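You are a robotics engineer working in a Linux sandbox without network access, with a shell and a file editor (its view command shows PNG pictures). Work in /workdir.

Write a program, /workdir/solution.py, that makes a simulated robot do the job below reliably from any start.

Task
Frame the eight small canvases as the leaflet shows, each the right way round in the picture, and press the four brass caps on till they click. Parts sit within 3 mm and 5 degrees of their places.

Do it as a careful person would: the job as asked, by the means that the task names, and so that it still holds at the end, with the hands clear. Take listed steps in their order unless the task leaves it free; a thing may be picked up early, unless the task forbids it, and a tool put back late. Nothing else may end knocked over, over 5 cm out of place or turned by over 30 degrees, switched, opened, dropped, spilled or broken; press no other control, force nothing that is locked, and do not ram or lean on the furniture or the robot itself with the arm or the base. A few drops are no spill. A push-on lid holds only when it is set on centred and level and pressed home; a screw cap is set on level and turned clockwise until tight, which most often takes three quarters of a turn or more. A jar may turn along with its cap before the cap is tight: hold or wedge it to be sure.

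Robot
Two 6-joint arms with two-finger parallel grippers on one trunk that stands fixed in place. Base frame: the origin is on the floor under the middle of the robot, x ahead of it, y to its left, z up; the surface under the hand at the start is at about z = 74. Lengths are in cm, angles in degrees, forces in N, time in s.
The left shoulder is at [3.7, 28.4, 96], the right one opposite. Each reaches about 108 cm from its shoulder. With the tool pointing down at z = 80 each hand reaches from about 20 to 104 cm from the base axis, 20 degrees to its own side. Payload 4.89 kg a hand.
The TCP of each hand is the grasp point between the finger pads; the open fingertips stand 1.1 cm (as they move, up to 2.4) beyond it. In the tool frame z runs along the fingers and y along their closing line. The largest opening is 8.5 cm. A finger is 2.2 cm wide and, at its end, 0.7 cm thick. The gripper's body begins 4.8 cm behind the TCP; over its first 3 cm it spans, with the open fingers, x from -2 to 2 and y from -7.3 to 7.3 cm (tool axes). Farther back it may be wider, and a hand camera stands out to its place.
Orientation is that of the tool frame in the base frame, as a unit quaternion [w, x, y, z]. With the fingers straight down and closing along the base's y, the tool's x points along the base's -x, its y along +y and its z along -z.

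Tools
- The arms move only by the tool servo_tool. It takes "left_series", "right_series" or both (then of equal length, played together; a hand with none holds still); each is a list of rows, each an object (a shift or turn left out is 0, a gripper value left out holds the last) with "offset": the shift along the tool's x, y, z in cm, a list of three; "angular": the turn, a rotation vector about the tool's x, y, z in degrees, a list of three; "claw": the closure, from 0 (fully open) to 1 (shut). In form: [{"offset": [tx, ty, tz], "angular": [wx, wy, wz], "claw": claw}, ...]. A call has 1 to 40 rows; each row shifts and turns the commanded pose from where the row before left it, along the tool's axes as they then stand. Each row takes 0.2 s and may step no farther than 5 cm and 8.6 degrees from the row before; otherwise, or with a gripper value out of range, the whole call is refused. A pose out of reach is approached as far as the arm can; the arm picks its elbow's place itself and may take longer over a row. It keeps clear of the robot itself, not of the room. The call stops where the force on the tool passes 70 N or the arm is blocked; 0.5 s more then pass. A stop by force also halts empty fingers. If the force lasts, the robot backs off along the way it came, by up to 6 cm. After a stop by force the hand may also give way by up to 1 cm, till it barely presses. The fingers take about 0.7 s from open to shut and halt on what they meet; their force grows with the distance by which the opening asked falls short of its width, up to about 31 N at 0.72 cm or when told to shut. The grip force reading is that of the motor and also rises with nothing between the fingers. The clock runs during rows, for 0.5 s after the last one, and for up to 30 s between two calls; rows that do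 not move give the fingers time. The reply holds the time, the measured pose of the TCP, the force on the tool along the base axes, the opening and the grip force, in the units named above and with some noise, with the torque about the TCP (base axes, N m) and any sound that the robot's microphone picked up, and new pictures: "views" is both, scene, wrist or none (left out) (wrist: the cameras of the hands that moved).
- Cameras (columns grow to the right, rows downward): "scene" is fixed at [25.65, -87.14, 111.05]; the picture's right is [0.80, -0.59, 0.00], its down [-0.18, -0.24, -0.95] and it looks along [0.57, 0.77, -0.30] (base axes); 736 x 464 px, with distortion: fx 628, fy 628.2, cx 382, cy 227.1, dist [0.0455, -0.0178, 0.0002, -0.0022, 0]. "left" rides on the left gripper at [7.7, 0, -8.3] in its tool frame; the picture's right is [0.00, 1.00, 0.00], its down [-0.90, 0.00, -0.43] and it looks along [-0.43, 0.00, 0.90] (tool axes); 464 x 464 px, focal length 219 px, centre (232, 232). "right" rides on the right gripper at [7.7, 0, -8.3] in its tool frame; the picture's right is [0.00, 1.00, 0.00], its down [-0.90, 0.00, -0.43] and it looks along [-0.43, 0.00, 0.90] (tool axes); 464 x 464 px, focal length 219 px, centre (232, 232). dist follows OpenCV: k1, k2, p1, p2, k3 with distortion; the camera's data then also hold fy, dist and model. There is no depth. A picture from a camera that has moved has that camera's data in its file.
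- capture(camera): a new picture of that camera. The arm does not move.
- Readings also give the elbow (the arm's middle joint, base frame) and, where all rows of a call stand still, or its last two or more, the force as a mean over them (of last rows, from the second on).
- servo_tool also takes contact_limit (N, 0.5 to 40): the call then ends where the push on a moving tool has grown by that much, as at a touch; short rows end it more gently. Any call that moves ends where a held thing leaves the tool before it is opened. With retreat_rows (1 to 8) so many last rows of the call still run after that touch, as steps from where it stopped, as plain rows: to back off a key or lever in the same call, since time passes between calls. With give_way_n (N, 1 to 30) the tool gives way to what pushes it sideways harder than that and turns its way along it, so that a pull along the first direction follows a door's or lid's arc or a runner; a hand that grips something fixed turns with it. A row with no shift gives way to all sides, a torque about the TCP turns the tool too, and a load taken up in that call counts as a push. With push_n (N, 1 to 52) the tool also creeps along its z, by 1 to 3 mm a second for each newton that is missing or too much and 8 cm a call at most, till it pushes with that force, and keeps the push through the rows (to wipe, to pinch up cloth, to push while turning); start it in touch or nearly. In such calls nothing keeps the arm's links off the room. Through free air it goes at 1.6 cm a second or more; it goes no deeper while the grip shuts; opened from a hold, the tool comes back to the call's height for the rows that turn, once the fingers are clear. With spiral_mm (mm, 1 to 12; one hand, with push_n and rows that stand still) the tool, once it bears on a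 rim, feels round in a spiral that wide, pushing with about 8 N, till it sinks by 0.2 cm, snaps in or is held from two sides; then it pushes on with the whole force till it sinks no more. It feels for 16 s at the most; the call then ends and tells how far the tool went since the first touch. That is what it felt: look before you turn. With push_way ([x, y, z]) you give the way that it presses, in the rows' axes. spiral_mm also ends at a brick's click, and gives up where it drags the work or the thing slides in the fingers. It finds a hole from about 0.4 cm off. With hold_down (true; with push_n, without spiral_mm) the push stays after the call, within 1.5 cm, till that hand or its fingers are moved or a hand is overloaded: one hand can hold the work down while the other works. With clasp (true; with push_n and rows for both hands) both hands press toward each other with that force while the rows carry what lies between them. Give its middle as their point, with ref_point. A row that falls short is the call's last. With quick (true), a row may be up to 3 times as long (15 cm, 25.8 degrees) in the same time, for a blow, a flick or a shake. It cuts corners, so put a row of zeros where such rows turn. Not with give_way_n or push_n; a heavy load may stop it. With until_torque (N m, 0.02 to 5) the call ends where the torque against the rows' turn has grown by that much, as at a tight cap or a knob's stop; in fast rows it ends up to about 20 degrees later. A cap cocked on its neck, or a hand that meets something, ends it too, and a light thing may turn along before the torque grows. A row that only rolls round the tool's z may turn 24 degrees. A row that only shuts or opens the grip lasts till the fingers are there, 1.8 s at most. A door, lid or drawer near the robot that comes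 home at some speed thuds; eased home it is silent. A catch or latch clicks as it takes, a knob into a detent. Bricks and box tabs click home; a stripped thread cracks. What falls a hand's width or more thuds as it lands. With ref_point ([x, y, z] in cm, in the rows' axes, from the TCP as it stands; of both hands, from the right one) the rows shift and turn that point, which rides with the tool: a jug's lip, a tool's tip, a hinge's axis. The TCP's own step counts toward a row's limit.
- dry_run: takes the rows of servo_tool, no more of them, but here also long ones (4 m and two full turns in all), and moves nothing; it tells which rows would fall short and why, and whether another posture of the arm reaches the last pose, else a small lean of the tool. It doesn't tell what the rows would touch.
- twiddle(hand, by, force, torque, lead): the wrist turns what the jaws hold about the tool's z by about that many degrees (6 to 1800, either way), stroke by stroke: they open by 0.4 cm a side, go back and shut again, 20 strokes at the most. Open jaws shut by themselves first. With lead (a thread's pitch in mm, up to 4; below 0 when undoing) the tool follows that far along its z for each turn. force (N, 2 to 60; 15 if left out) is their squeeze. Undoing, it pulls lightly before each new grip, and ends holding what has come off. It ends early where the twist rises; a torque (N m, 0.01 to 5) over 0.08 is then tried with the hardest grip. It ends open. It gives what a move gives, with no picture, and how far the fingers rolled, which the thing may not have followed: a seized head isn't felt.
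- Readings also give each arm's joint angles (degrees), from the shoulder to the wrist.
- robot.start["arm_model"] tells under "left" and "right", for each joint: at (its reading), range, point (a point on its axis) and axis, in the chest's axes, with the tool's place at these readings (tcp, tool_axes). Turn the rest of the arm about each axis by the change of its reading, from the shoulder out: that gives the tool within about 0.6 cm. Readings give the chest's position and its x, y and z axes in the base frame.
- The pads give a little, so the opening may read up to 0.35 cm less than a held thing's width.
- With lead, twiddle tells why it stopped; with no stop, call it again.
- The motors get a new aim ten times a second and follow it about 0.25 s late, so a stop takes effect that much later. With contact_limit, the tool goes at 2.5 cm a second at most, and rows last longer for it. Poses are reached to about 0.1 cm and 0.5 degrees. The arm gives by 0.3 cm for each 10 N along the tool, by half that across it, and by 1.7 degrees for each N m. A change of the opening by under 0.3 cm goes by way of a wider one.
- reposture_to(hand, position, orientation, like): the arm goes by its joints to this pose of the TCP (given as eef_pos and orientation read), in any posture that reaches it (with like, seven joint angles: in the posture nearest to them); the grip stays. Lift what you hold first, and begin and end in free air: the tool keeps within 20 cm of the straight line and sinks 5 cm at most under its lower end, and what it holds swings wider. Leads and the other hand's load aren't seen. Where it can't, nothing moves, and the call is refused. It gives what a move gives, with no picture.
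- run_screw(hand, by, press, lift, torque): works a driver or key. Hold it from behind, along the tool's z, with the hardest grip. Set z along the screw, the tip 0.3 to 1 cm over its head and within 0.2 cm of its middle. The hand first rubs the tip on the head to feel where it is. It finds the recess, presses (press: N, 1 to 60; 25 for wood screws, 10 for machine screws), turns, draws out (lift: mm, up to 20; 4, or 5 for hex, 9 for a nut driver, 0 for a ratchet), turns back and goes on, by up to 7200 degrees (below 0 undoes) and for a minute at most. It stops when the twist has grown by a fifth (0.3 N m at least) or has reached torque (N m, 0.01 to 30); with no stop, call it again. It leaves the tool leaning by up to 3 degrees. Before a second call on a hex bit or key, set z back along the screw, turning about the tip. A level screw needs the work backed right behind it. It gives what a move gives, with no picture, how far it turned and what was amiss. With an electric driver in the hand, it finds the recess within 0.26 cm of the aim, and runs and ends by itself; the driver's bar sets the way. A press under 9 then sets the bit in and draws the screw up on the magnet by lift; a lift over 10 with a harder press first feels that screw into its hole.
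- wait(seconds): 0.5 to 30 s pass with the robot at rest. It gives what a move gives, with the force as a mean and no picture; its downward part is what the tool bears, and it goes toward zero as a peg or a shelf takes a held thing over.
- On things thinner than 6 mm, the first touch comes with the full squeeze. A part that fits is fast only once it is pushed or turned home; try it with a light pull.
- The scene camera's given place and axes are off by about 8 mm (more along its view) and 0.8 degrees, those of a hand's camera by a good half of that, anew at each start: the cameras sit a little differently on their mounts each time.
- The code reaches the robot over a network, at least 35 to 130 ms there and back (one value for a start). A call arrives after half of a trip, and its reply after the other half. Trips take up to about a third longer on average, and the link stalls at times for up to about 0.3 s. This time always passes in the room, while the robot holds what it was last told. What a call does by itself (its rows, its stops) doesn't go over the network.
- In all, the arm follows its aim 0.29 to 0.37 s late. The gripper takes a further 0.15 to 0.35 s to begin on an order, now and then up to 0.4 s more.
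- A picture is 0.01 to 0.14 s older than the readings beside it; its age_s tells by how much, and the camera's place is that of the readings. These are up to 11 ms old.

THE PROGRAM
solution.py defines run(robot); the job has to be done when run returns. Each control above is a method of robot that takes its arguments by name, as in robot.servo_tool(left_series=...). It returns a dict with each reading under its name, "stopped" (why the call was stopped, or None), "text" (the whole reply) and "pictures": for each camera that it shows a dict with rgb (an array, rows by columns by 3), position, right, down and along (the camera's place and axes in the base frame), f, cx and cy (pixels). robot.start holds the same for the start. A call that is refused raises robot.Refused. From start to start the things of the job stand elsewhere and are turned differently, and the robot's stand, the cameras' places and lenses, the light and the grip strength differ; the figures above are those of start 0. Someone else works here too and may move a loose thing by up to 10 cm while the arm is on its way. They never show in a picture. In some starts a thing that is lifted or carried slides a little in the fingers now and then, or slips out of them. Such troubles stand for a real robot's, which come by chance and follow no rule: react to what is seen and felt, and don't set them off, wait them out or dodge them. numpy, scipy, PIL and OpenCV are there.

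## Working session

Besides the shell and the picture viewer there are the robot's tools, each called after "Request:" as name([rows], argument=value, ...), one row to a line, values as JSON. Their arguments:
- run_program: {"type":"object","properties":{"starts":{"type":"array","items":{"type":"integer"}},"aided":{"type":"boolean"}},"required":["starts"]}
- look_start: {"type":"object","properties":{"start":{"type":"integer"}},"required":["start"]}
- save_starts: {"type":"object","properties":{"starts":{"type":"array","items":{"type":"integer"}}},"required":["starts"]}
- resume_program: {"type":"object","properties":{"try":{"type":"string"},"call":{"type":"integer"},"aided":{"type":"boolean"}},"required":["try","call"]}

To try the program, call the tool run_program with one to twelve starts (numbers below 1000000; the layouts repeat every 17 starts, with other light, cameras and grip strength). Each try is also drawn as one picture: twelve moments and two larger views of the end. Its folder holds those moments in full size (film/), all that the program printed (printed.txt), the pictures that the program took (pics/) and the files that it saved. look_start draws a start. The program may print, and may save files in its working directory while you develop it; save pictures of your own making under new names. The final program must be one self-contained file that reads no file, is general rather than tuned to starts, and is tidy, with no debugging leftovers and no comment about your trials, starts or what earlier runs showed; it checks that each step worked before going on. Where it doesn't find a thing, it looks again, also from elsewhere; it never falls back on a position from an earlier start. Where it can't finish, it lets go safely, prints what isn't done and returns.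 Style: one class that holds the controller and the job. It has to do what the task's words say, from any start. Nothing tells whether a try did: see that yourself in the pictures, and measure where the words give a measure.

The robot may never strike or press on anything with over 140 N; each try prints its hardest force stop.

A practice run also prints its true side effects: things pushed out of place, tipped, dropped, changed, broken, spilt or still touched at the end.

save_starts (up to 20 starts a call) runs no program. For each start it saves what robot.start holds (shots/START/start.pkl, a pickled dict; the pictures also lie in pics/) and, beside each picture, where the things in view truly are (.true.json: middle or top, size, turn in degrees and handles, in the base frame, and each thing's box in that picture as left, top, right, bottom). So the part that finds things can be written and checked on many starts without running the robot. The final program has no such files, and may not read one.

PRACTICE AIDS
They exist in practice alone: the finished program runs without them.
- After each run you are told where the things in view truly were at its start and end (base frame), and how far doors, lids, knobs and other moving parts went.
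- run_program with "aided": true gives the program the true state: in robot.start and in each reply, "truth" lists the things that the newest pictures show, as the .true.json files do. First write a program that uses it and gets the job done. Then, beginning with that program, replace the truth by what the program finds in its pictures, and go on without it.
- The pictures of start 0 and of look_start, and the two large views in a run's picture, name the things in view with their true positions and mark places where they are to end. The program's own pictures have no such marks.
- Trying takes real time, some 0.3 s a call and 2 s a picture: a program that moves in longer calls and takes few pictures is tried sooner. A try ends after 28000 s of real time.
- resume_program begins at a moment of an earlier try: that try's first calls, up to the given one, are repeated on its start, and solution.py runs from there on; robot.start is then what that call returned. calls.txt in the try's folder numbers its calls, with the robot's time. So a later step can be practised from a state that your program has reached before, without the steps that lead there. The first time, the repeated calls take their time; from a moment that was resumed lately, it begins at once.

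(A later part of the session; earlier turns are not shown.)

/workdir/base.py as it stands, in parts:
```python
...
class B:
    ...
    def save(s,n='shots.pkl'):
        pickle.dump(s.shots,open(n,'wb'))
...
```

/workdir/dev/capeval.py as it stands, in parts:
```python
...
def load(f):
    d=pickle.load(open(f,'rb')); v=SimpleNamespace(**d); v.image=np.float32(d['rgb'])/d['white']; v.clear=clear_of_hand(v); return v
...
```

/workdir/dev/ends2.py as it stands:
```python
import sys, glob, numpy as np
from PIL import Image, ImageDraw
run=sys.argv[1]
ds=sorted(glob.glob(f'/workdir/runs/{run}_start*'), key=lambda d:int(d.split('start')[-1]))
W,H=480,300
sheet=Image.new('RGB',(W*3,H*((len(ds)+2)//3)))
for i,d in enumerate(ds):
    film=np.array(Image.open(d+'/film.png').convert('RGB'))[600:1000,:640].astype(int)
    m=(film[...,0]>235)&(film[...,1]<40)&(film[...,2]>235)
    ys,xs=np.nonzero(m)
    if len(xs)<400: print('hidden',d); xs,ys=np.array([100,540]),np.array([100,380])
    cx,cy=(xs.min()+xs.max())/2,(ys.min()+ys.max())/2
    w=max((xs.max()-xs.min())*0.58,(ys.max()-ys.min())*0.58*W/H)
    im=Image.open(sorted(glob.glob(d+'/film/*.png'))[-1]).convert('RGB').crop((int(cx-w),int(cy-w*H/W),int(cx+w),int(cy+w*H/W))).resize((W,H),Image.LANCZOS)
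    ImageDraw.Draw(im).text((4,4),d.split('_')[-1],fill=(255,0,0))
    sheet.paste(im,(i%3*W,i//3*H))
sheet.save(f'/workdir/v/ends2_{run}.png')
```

View /workdir/v/ends2_044.png

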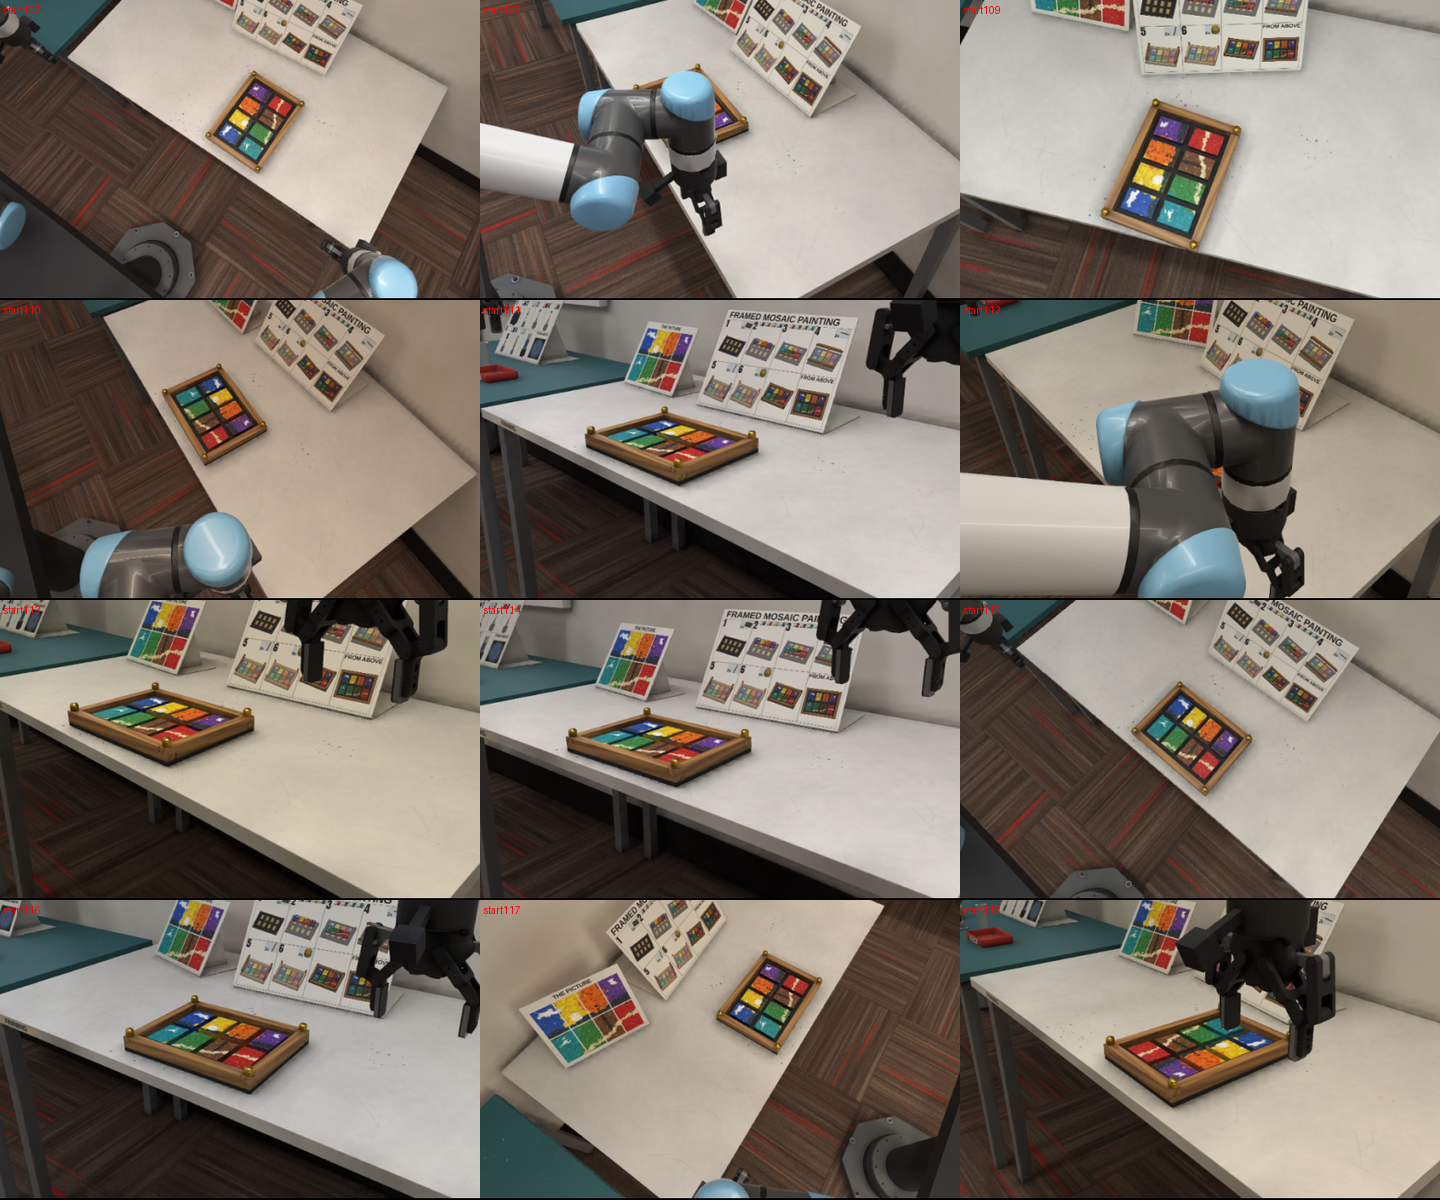

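View /workdir/v/last112.png

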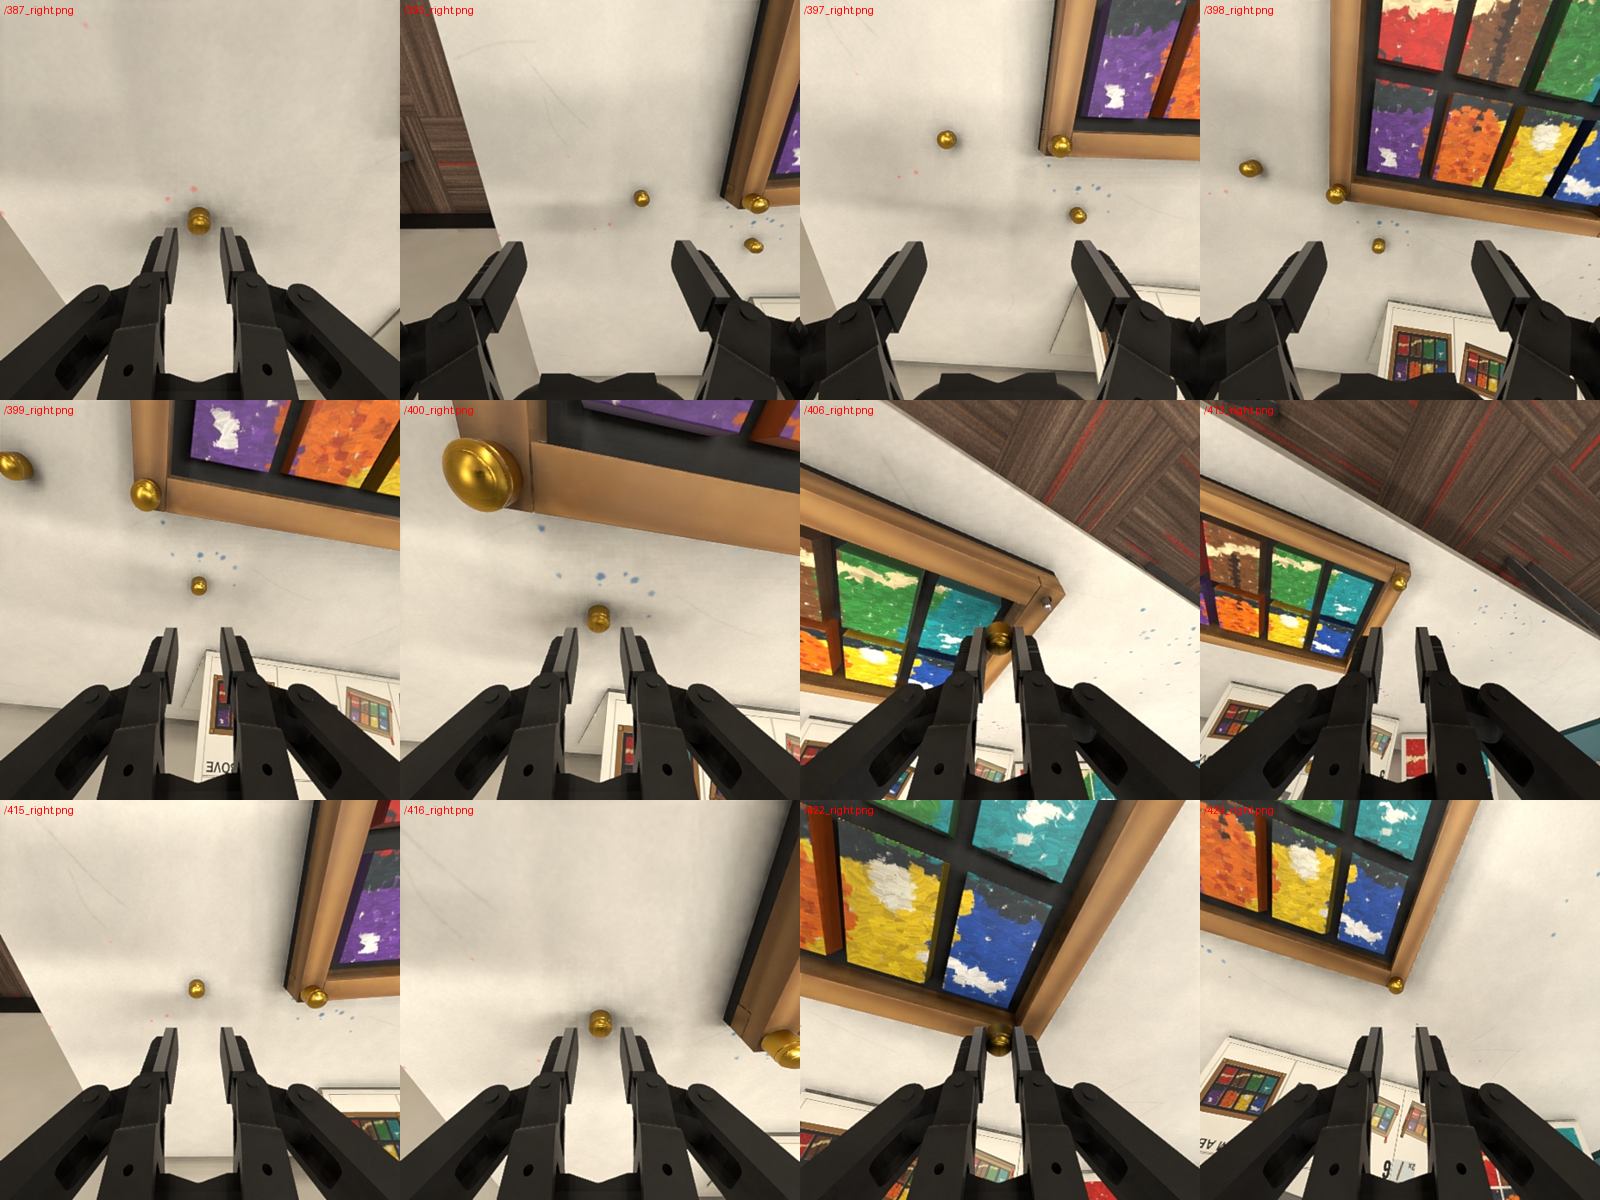

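```bash
cd /workdir; python - <<'E'
import glob, json, numpy as np
from PIL import Image, ImageDraw
def near(run,p,n):
    out=[]
    for f in sorted(glob.glob(f'/workdir/runs/{run}/pics/*.png'))[-24:]:
        j=json.load(open(f[:-4]+'.json'))
        if 'position' not in j: print(j.keys()); return []
        d=np.array(p)-j['position']; z=d@j['along']
        if z>0 and abs(d@j['right'])/z<.8 and -.9<(d@j['down'])/z<.1: out.append(f)
    return out[-n:]
F=near('044_start118',(94.6,-3.2,78.4),2)+near('044_start108',(87.6,-15.3,78.4),2)
S=Image.new('RGB',(4*400,400))
for i,x in enumerate(F):
    im=Image.open(x).convert('RGB').resize((400,400)); ImageDraw.Draw(im).text((4,4),x[-28:],fill=(255,0,0)); S.paste(im,(i*400,0))
S.save('/workdir/v/last118.png')
f=sorted(glob.glob('/workdir/runs/044_start116/pics/*.png')); print(len(f),' '.join(x.split('/')[-1][:5] for x in f[70:]))
E
cmp solution.py runs/044_start107/solution.py && cmp solution.py dev/bak/v044/solution.py && echo "solution.py is the tested file"; awk 'length>120' solution.py; grep -c "^class " solution.py; grep -n -i "#.*\(start [0-9]\|trial\|debug\|run [0-9]\)" solution.py
```

```text
178 198_l 206_l 208_r 209_r 214_r 217_r 223_r 225_r 244_r 245_r 247_r 251_r 254_r 268_r 269_r 270_r 274_r 277_r 296_r 297_r 298_r 303_r 308_r 309_r 310_r 311_r 313_r 314_r 315_r 318_l 319_l 320_l 321_l 322_l 324_r 325_r 326_r 327_r 328_r 329_r 330_r 331_r 332_r 334_r 335_r 336_r 338_r 339_r 341_l 343_l 344_l 345_l 346_l 348_r 349_r 350_r 351_r 352_r 354_l 355_l 356_l 357_l 358_l 360_r 362_r 363_r 364_r 365_r 366_r 367_r 368_r 369_r 371_r 372_r 373_r 374_r 375_r 388_r 390_r 391_r 392_r 393_r 394_r 405_r 408_r 409_r 410_r 411_r 412_r 416_r 419_r 436_r 437_r 439_r 445_r 453_r 454_r 455_r 461_r 469_r 470_r 471_r 477_r 484_r 485_r 486_r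 493_r 500_r
solution.py is the tested file
1
```

View /workdir/v/last118.png

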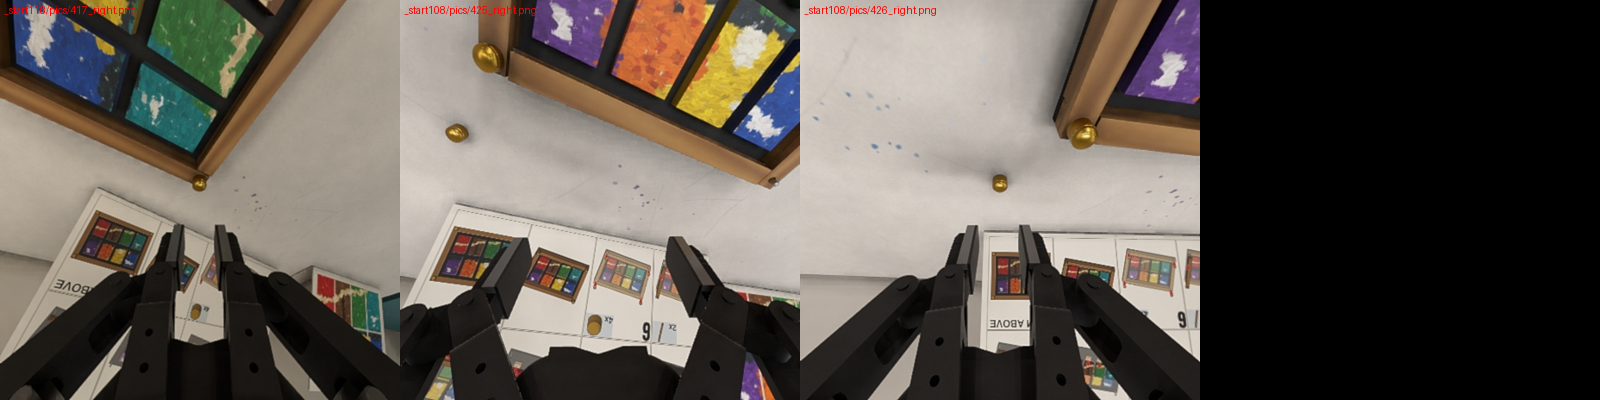

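```bash
cd /workdir; python - <<'E'
import glob
from PIL import Image, ImageDraw
F=[glob.glob(f'/workdir/runs/044_start116/pics/{n}_*.png')[0] for n in (309,310,311,313,371,372,373,374,375,388,391,393)]
S=Image.new('RGB',(4*360,3*360))
for i,x in enumerate(F):
    im=Image.open(x).convert('RGB').resize((360,360)); ImageDraw.Draw(im).text((4,4),x[-13:],fill=(255,0,0)); S.paste(im,(i%4*360,i//4*360))
S.save('/workdir/v/rail116.png')
E
```

```text
(no output)
```

View /workdir/v/rail116.png

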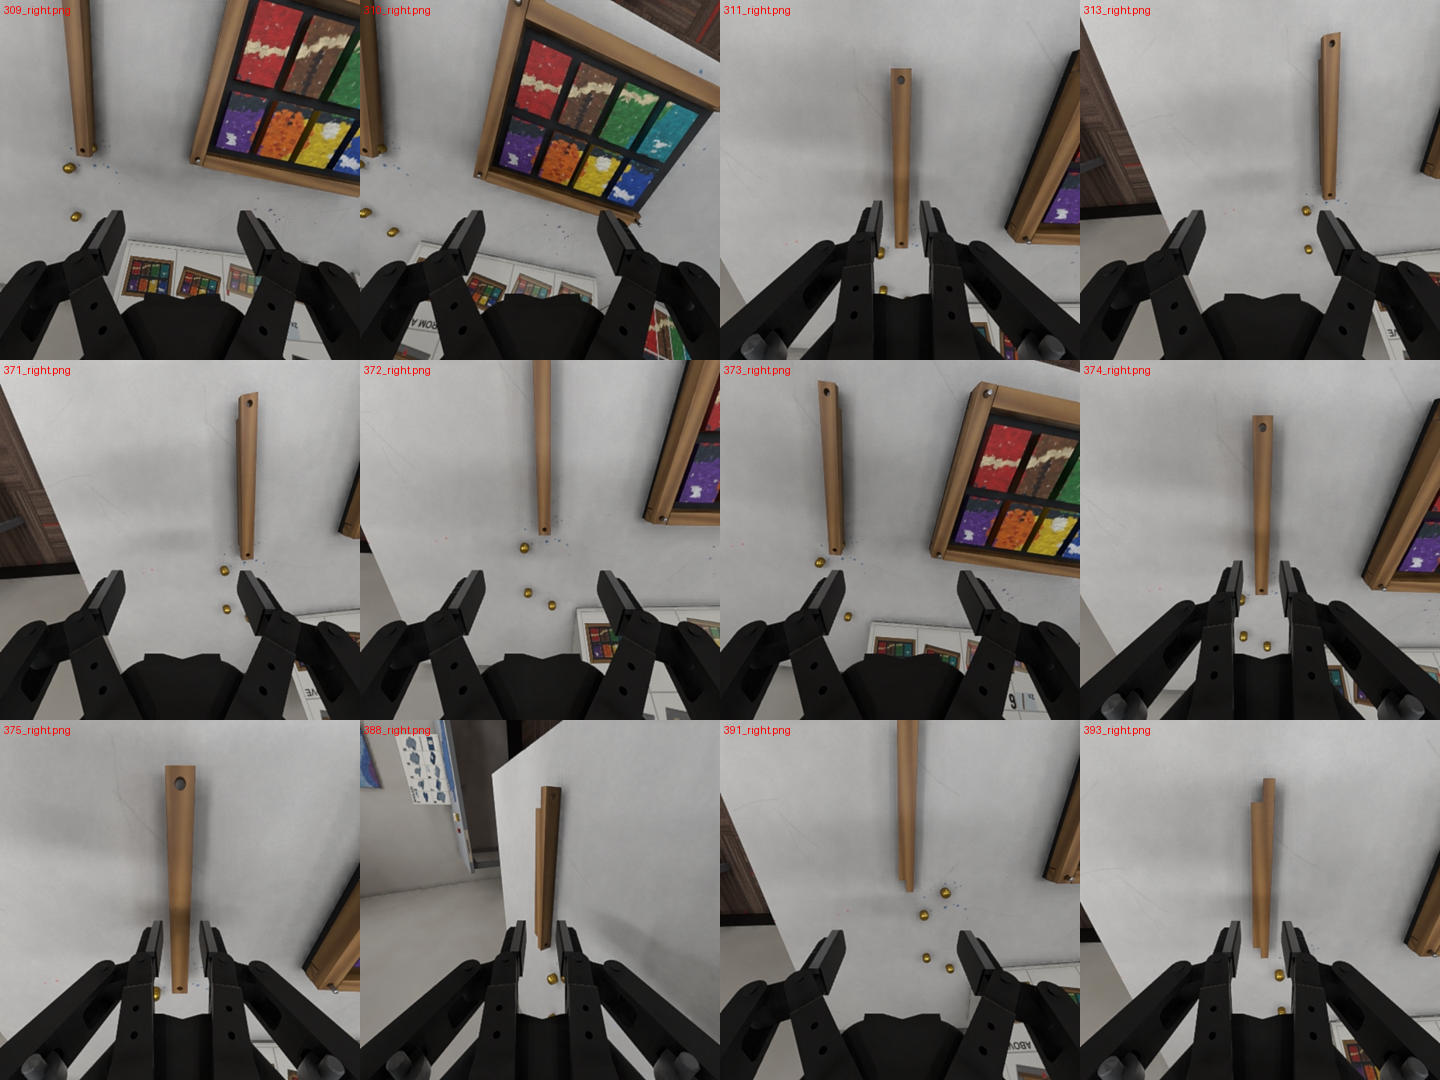

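```bash
cd /workdir; sed -i 's/len(xs)<400/len(xs)<20/' dev/ends2.py; python dev/ends2.py 041; tail -qn1 runs/041_start*/printed.txt | cut -c1-60 | sort | uniq -c; cmp solution.py runs/044_start118/solution.py && echo final-ok
```

```text
      1 Not fitted: blue, red, brown, green, teal, long rail, long r
     11 The picture is framed and all four caps clicked.
final-ok
```

View /workdir/v/ends2_041.png

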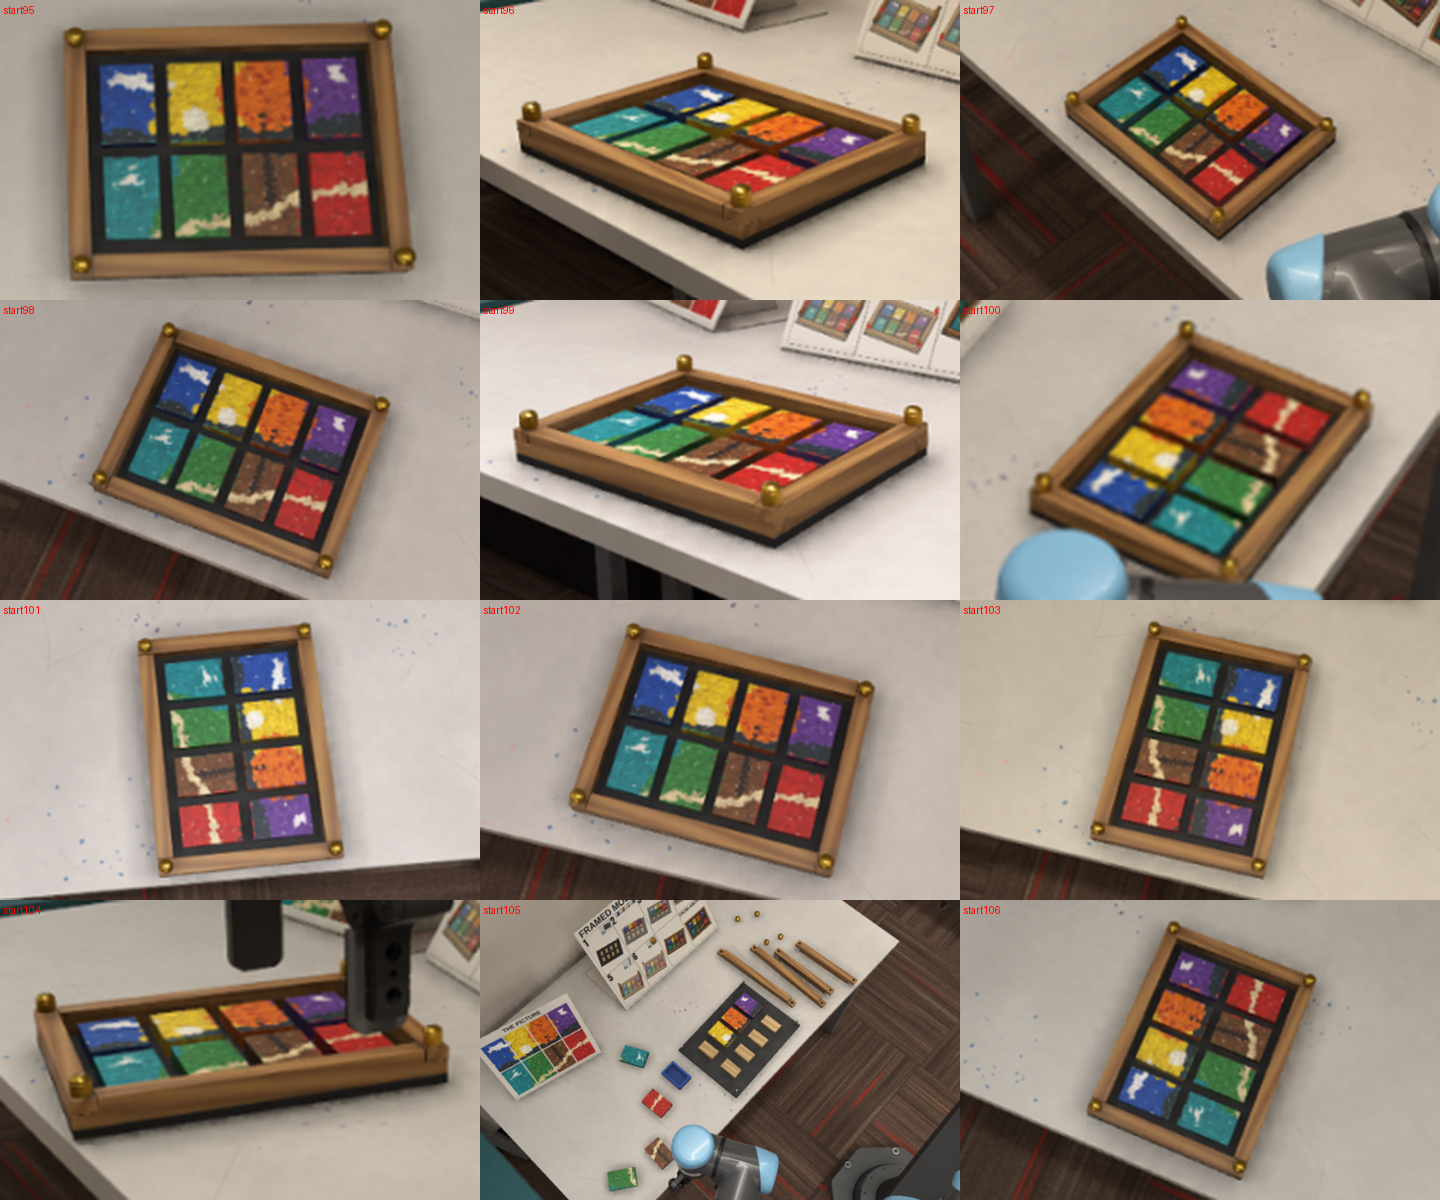

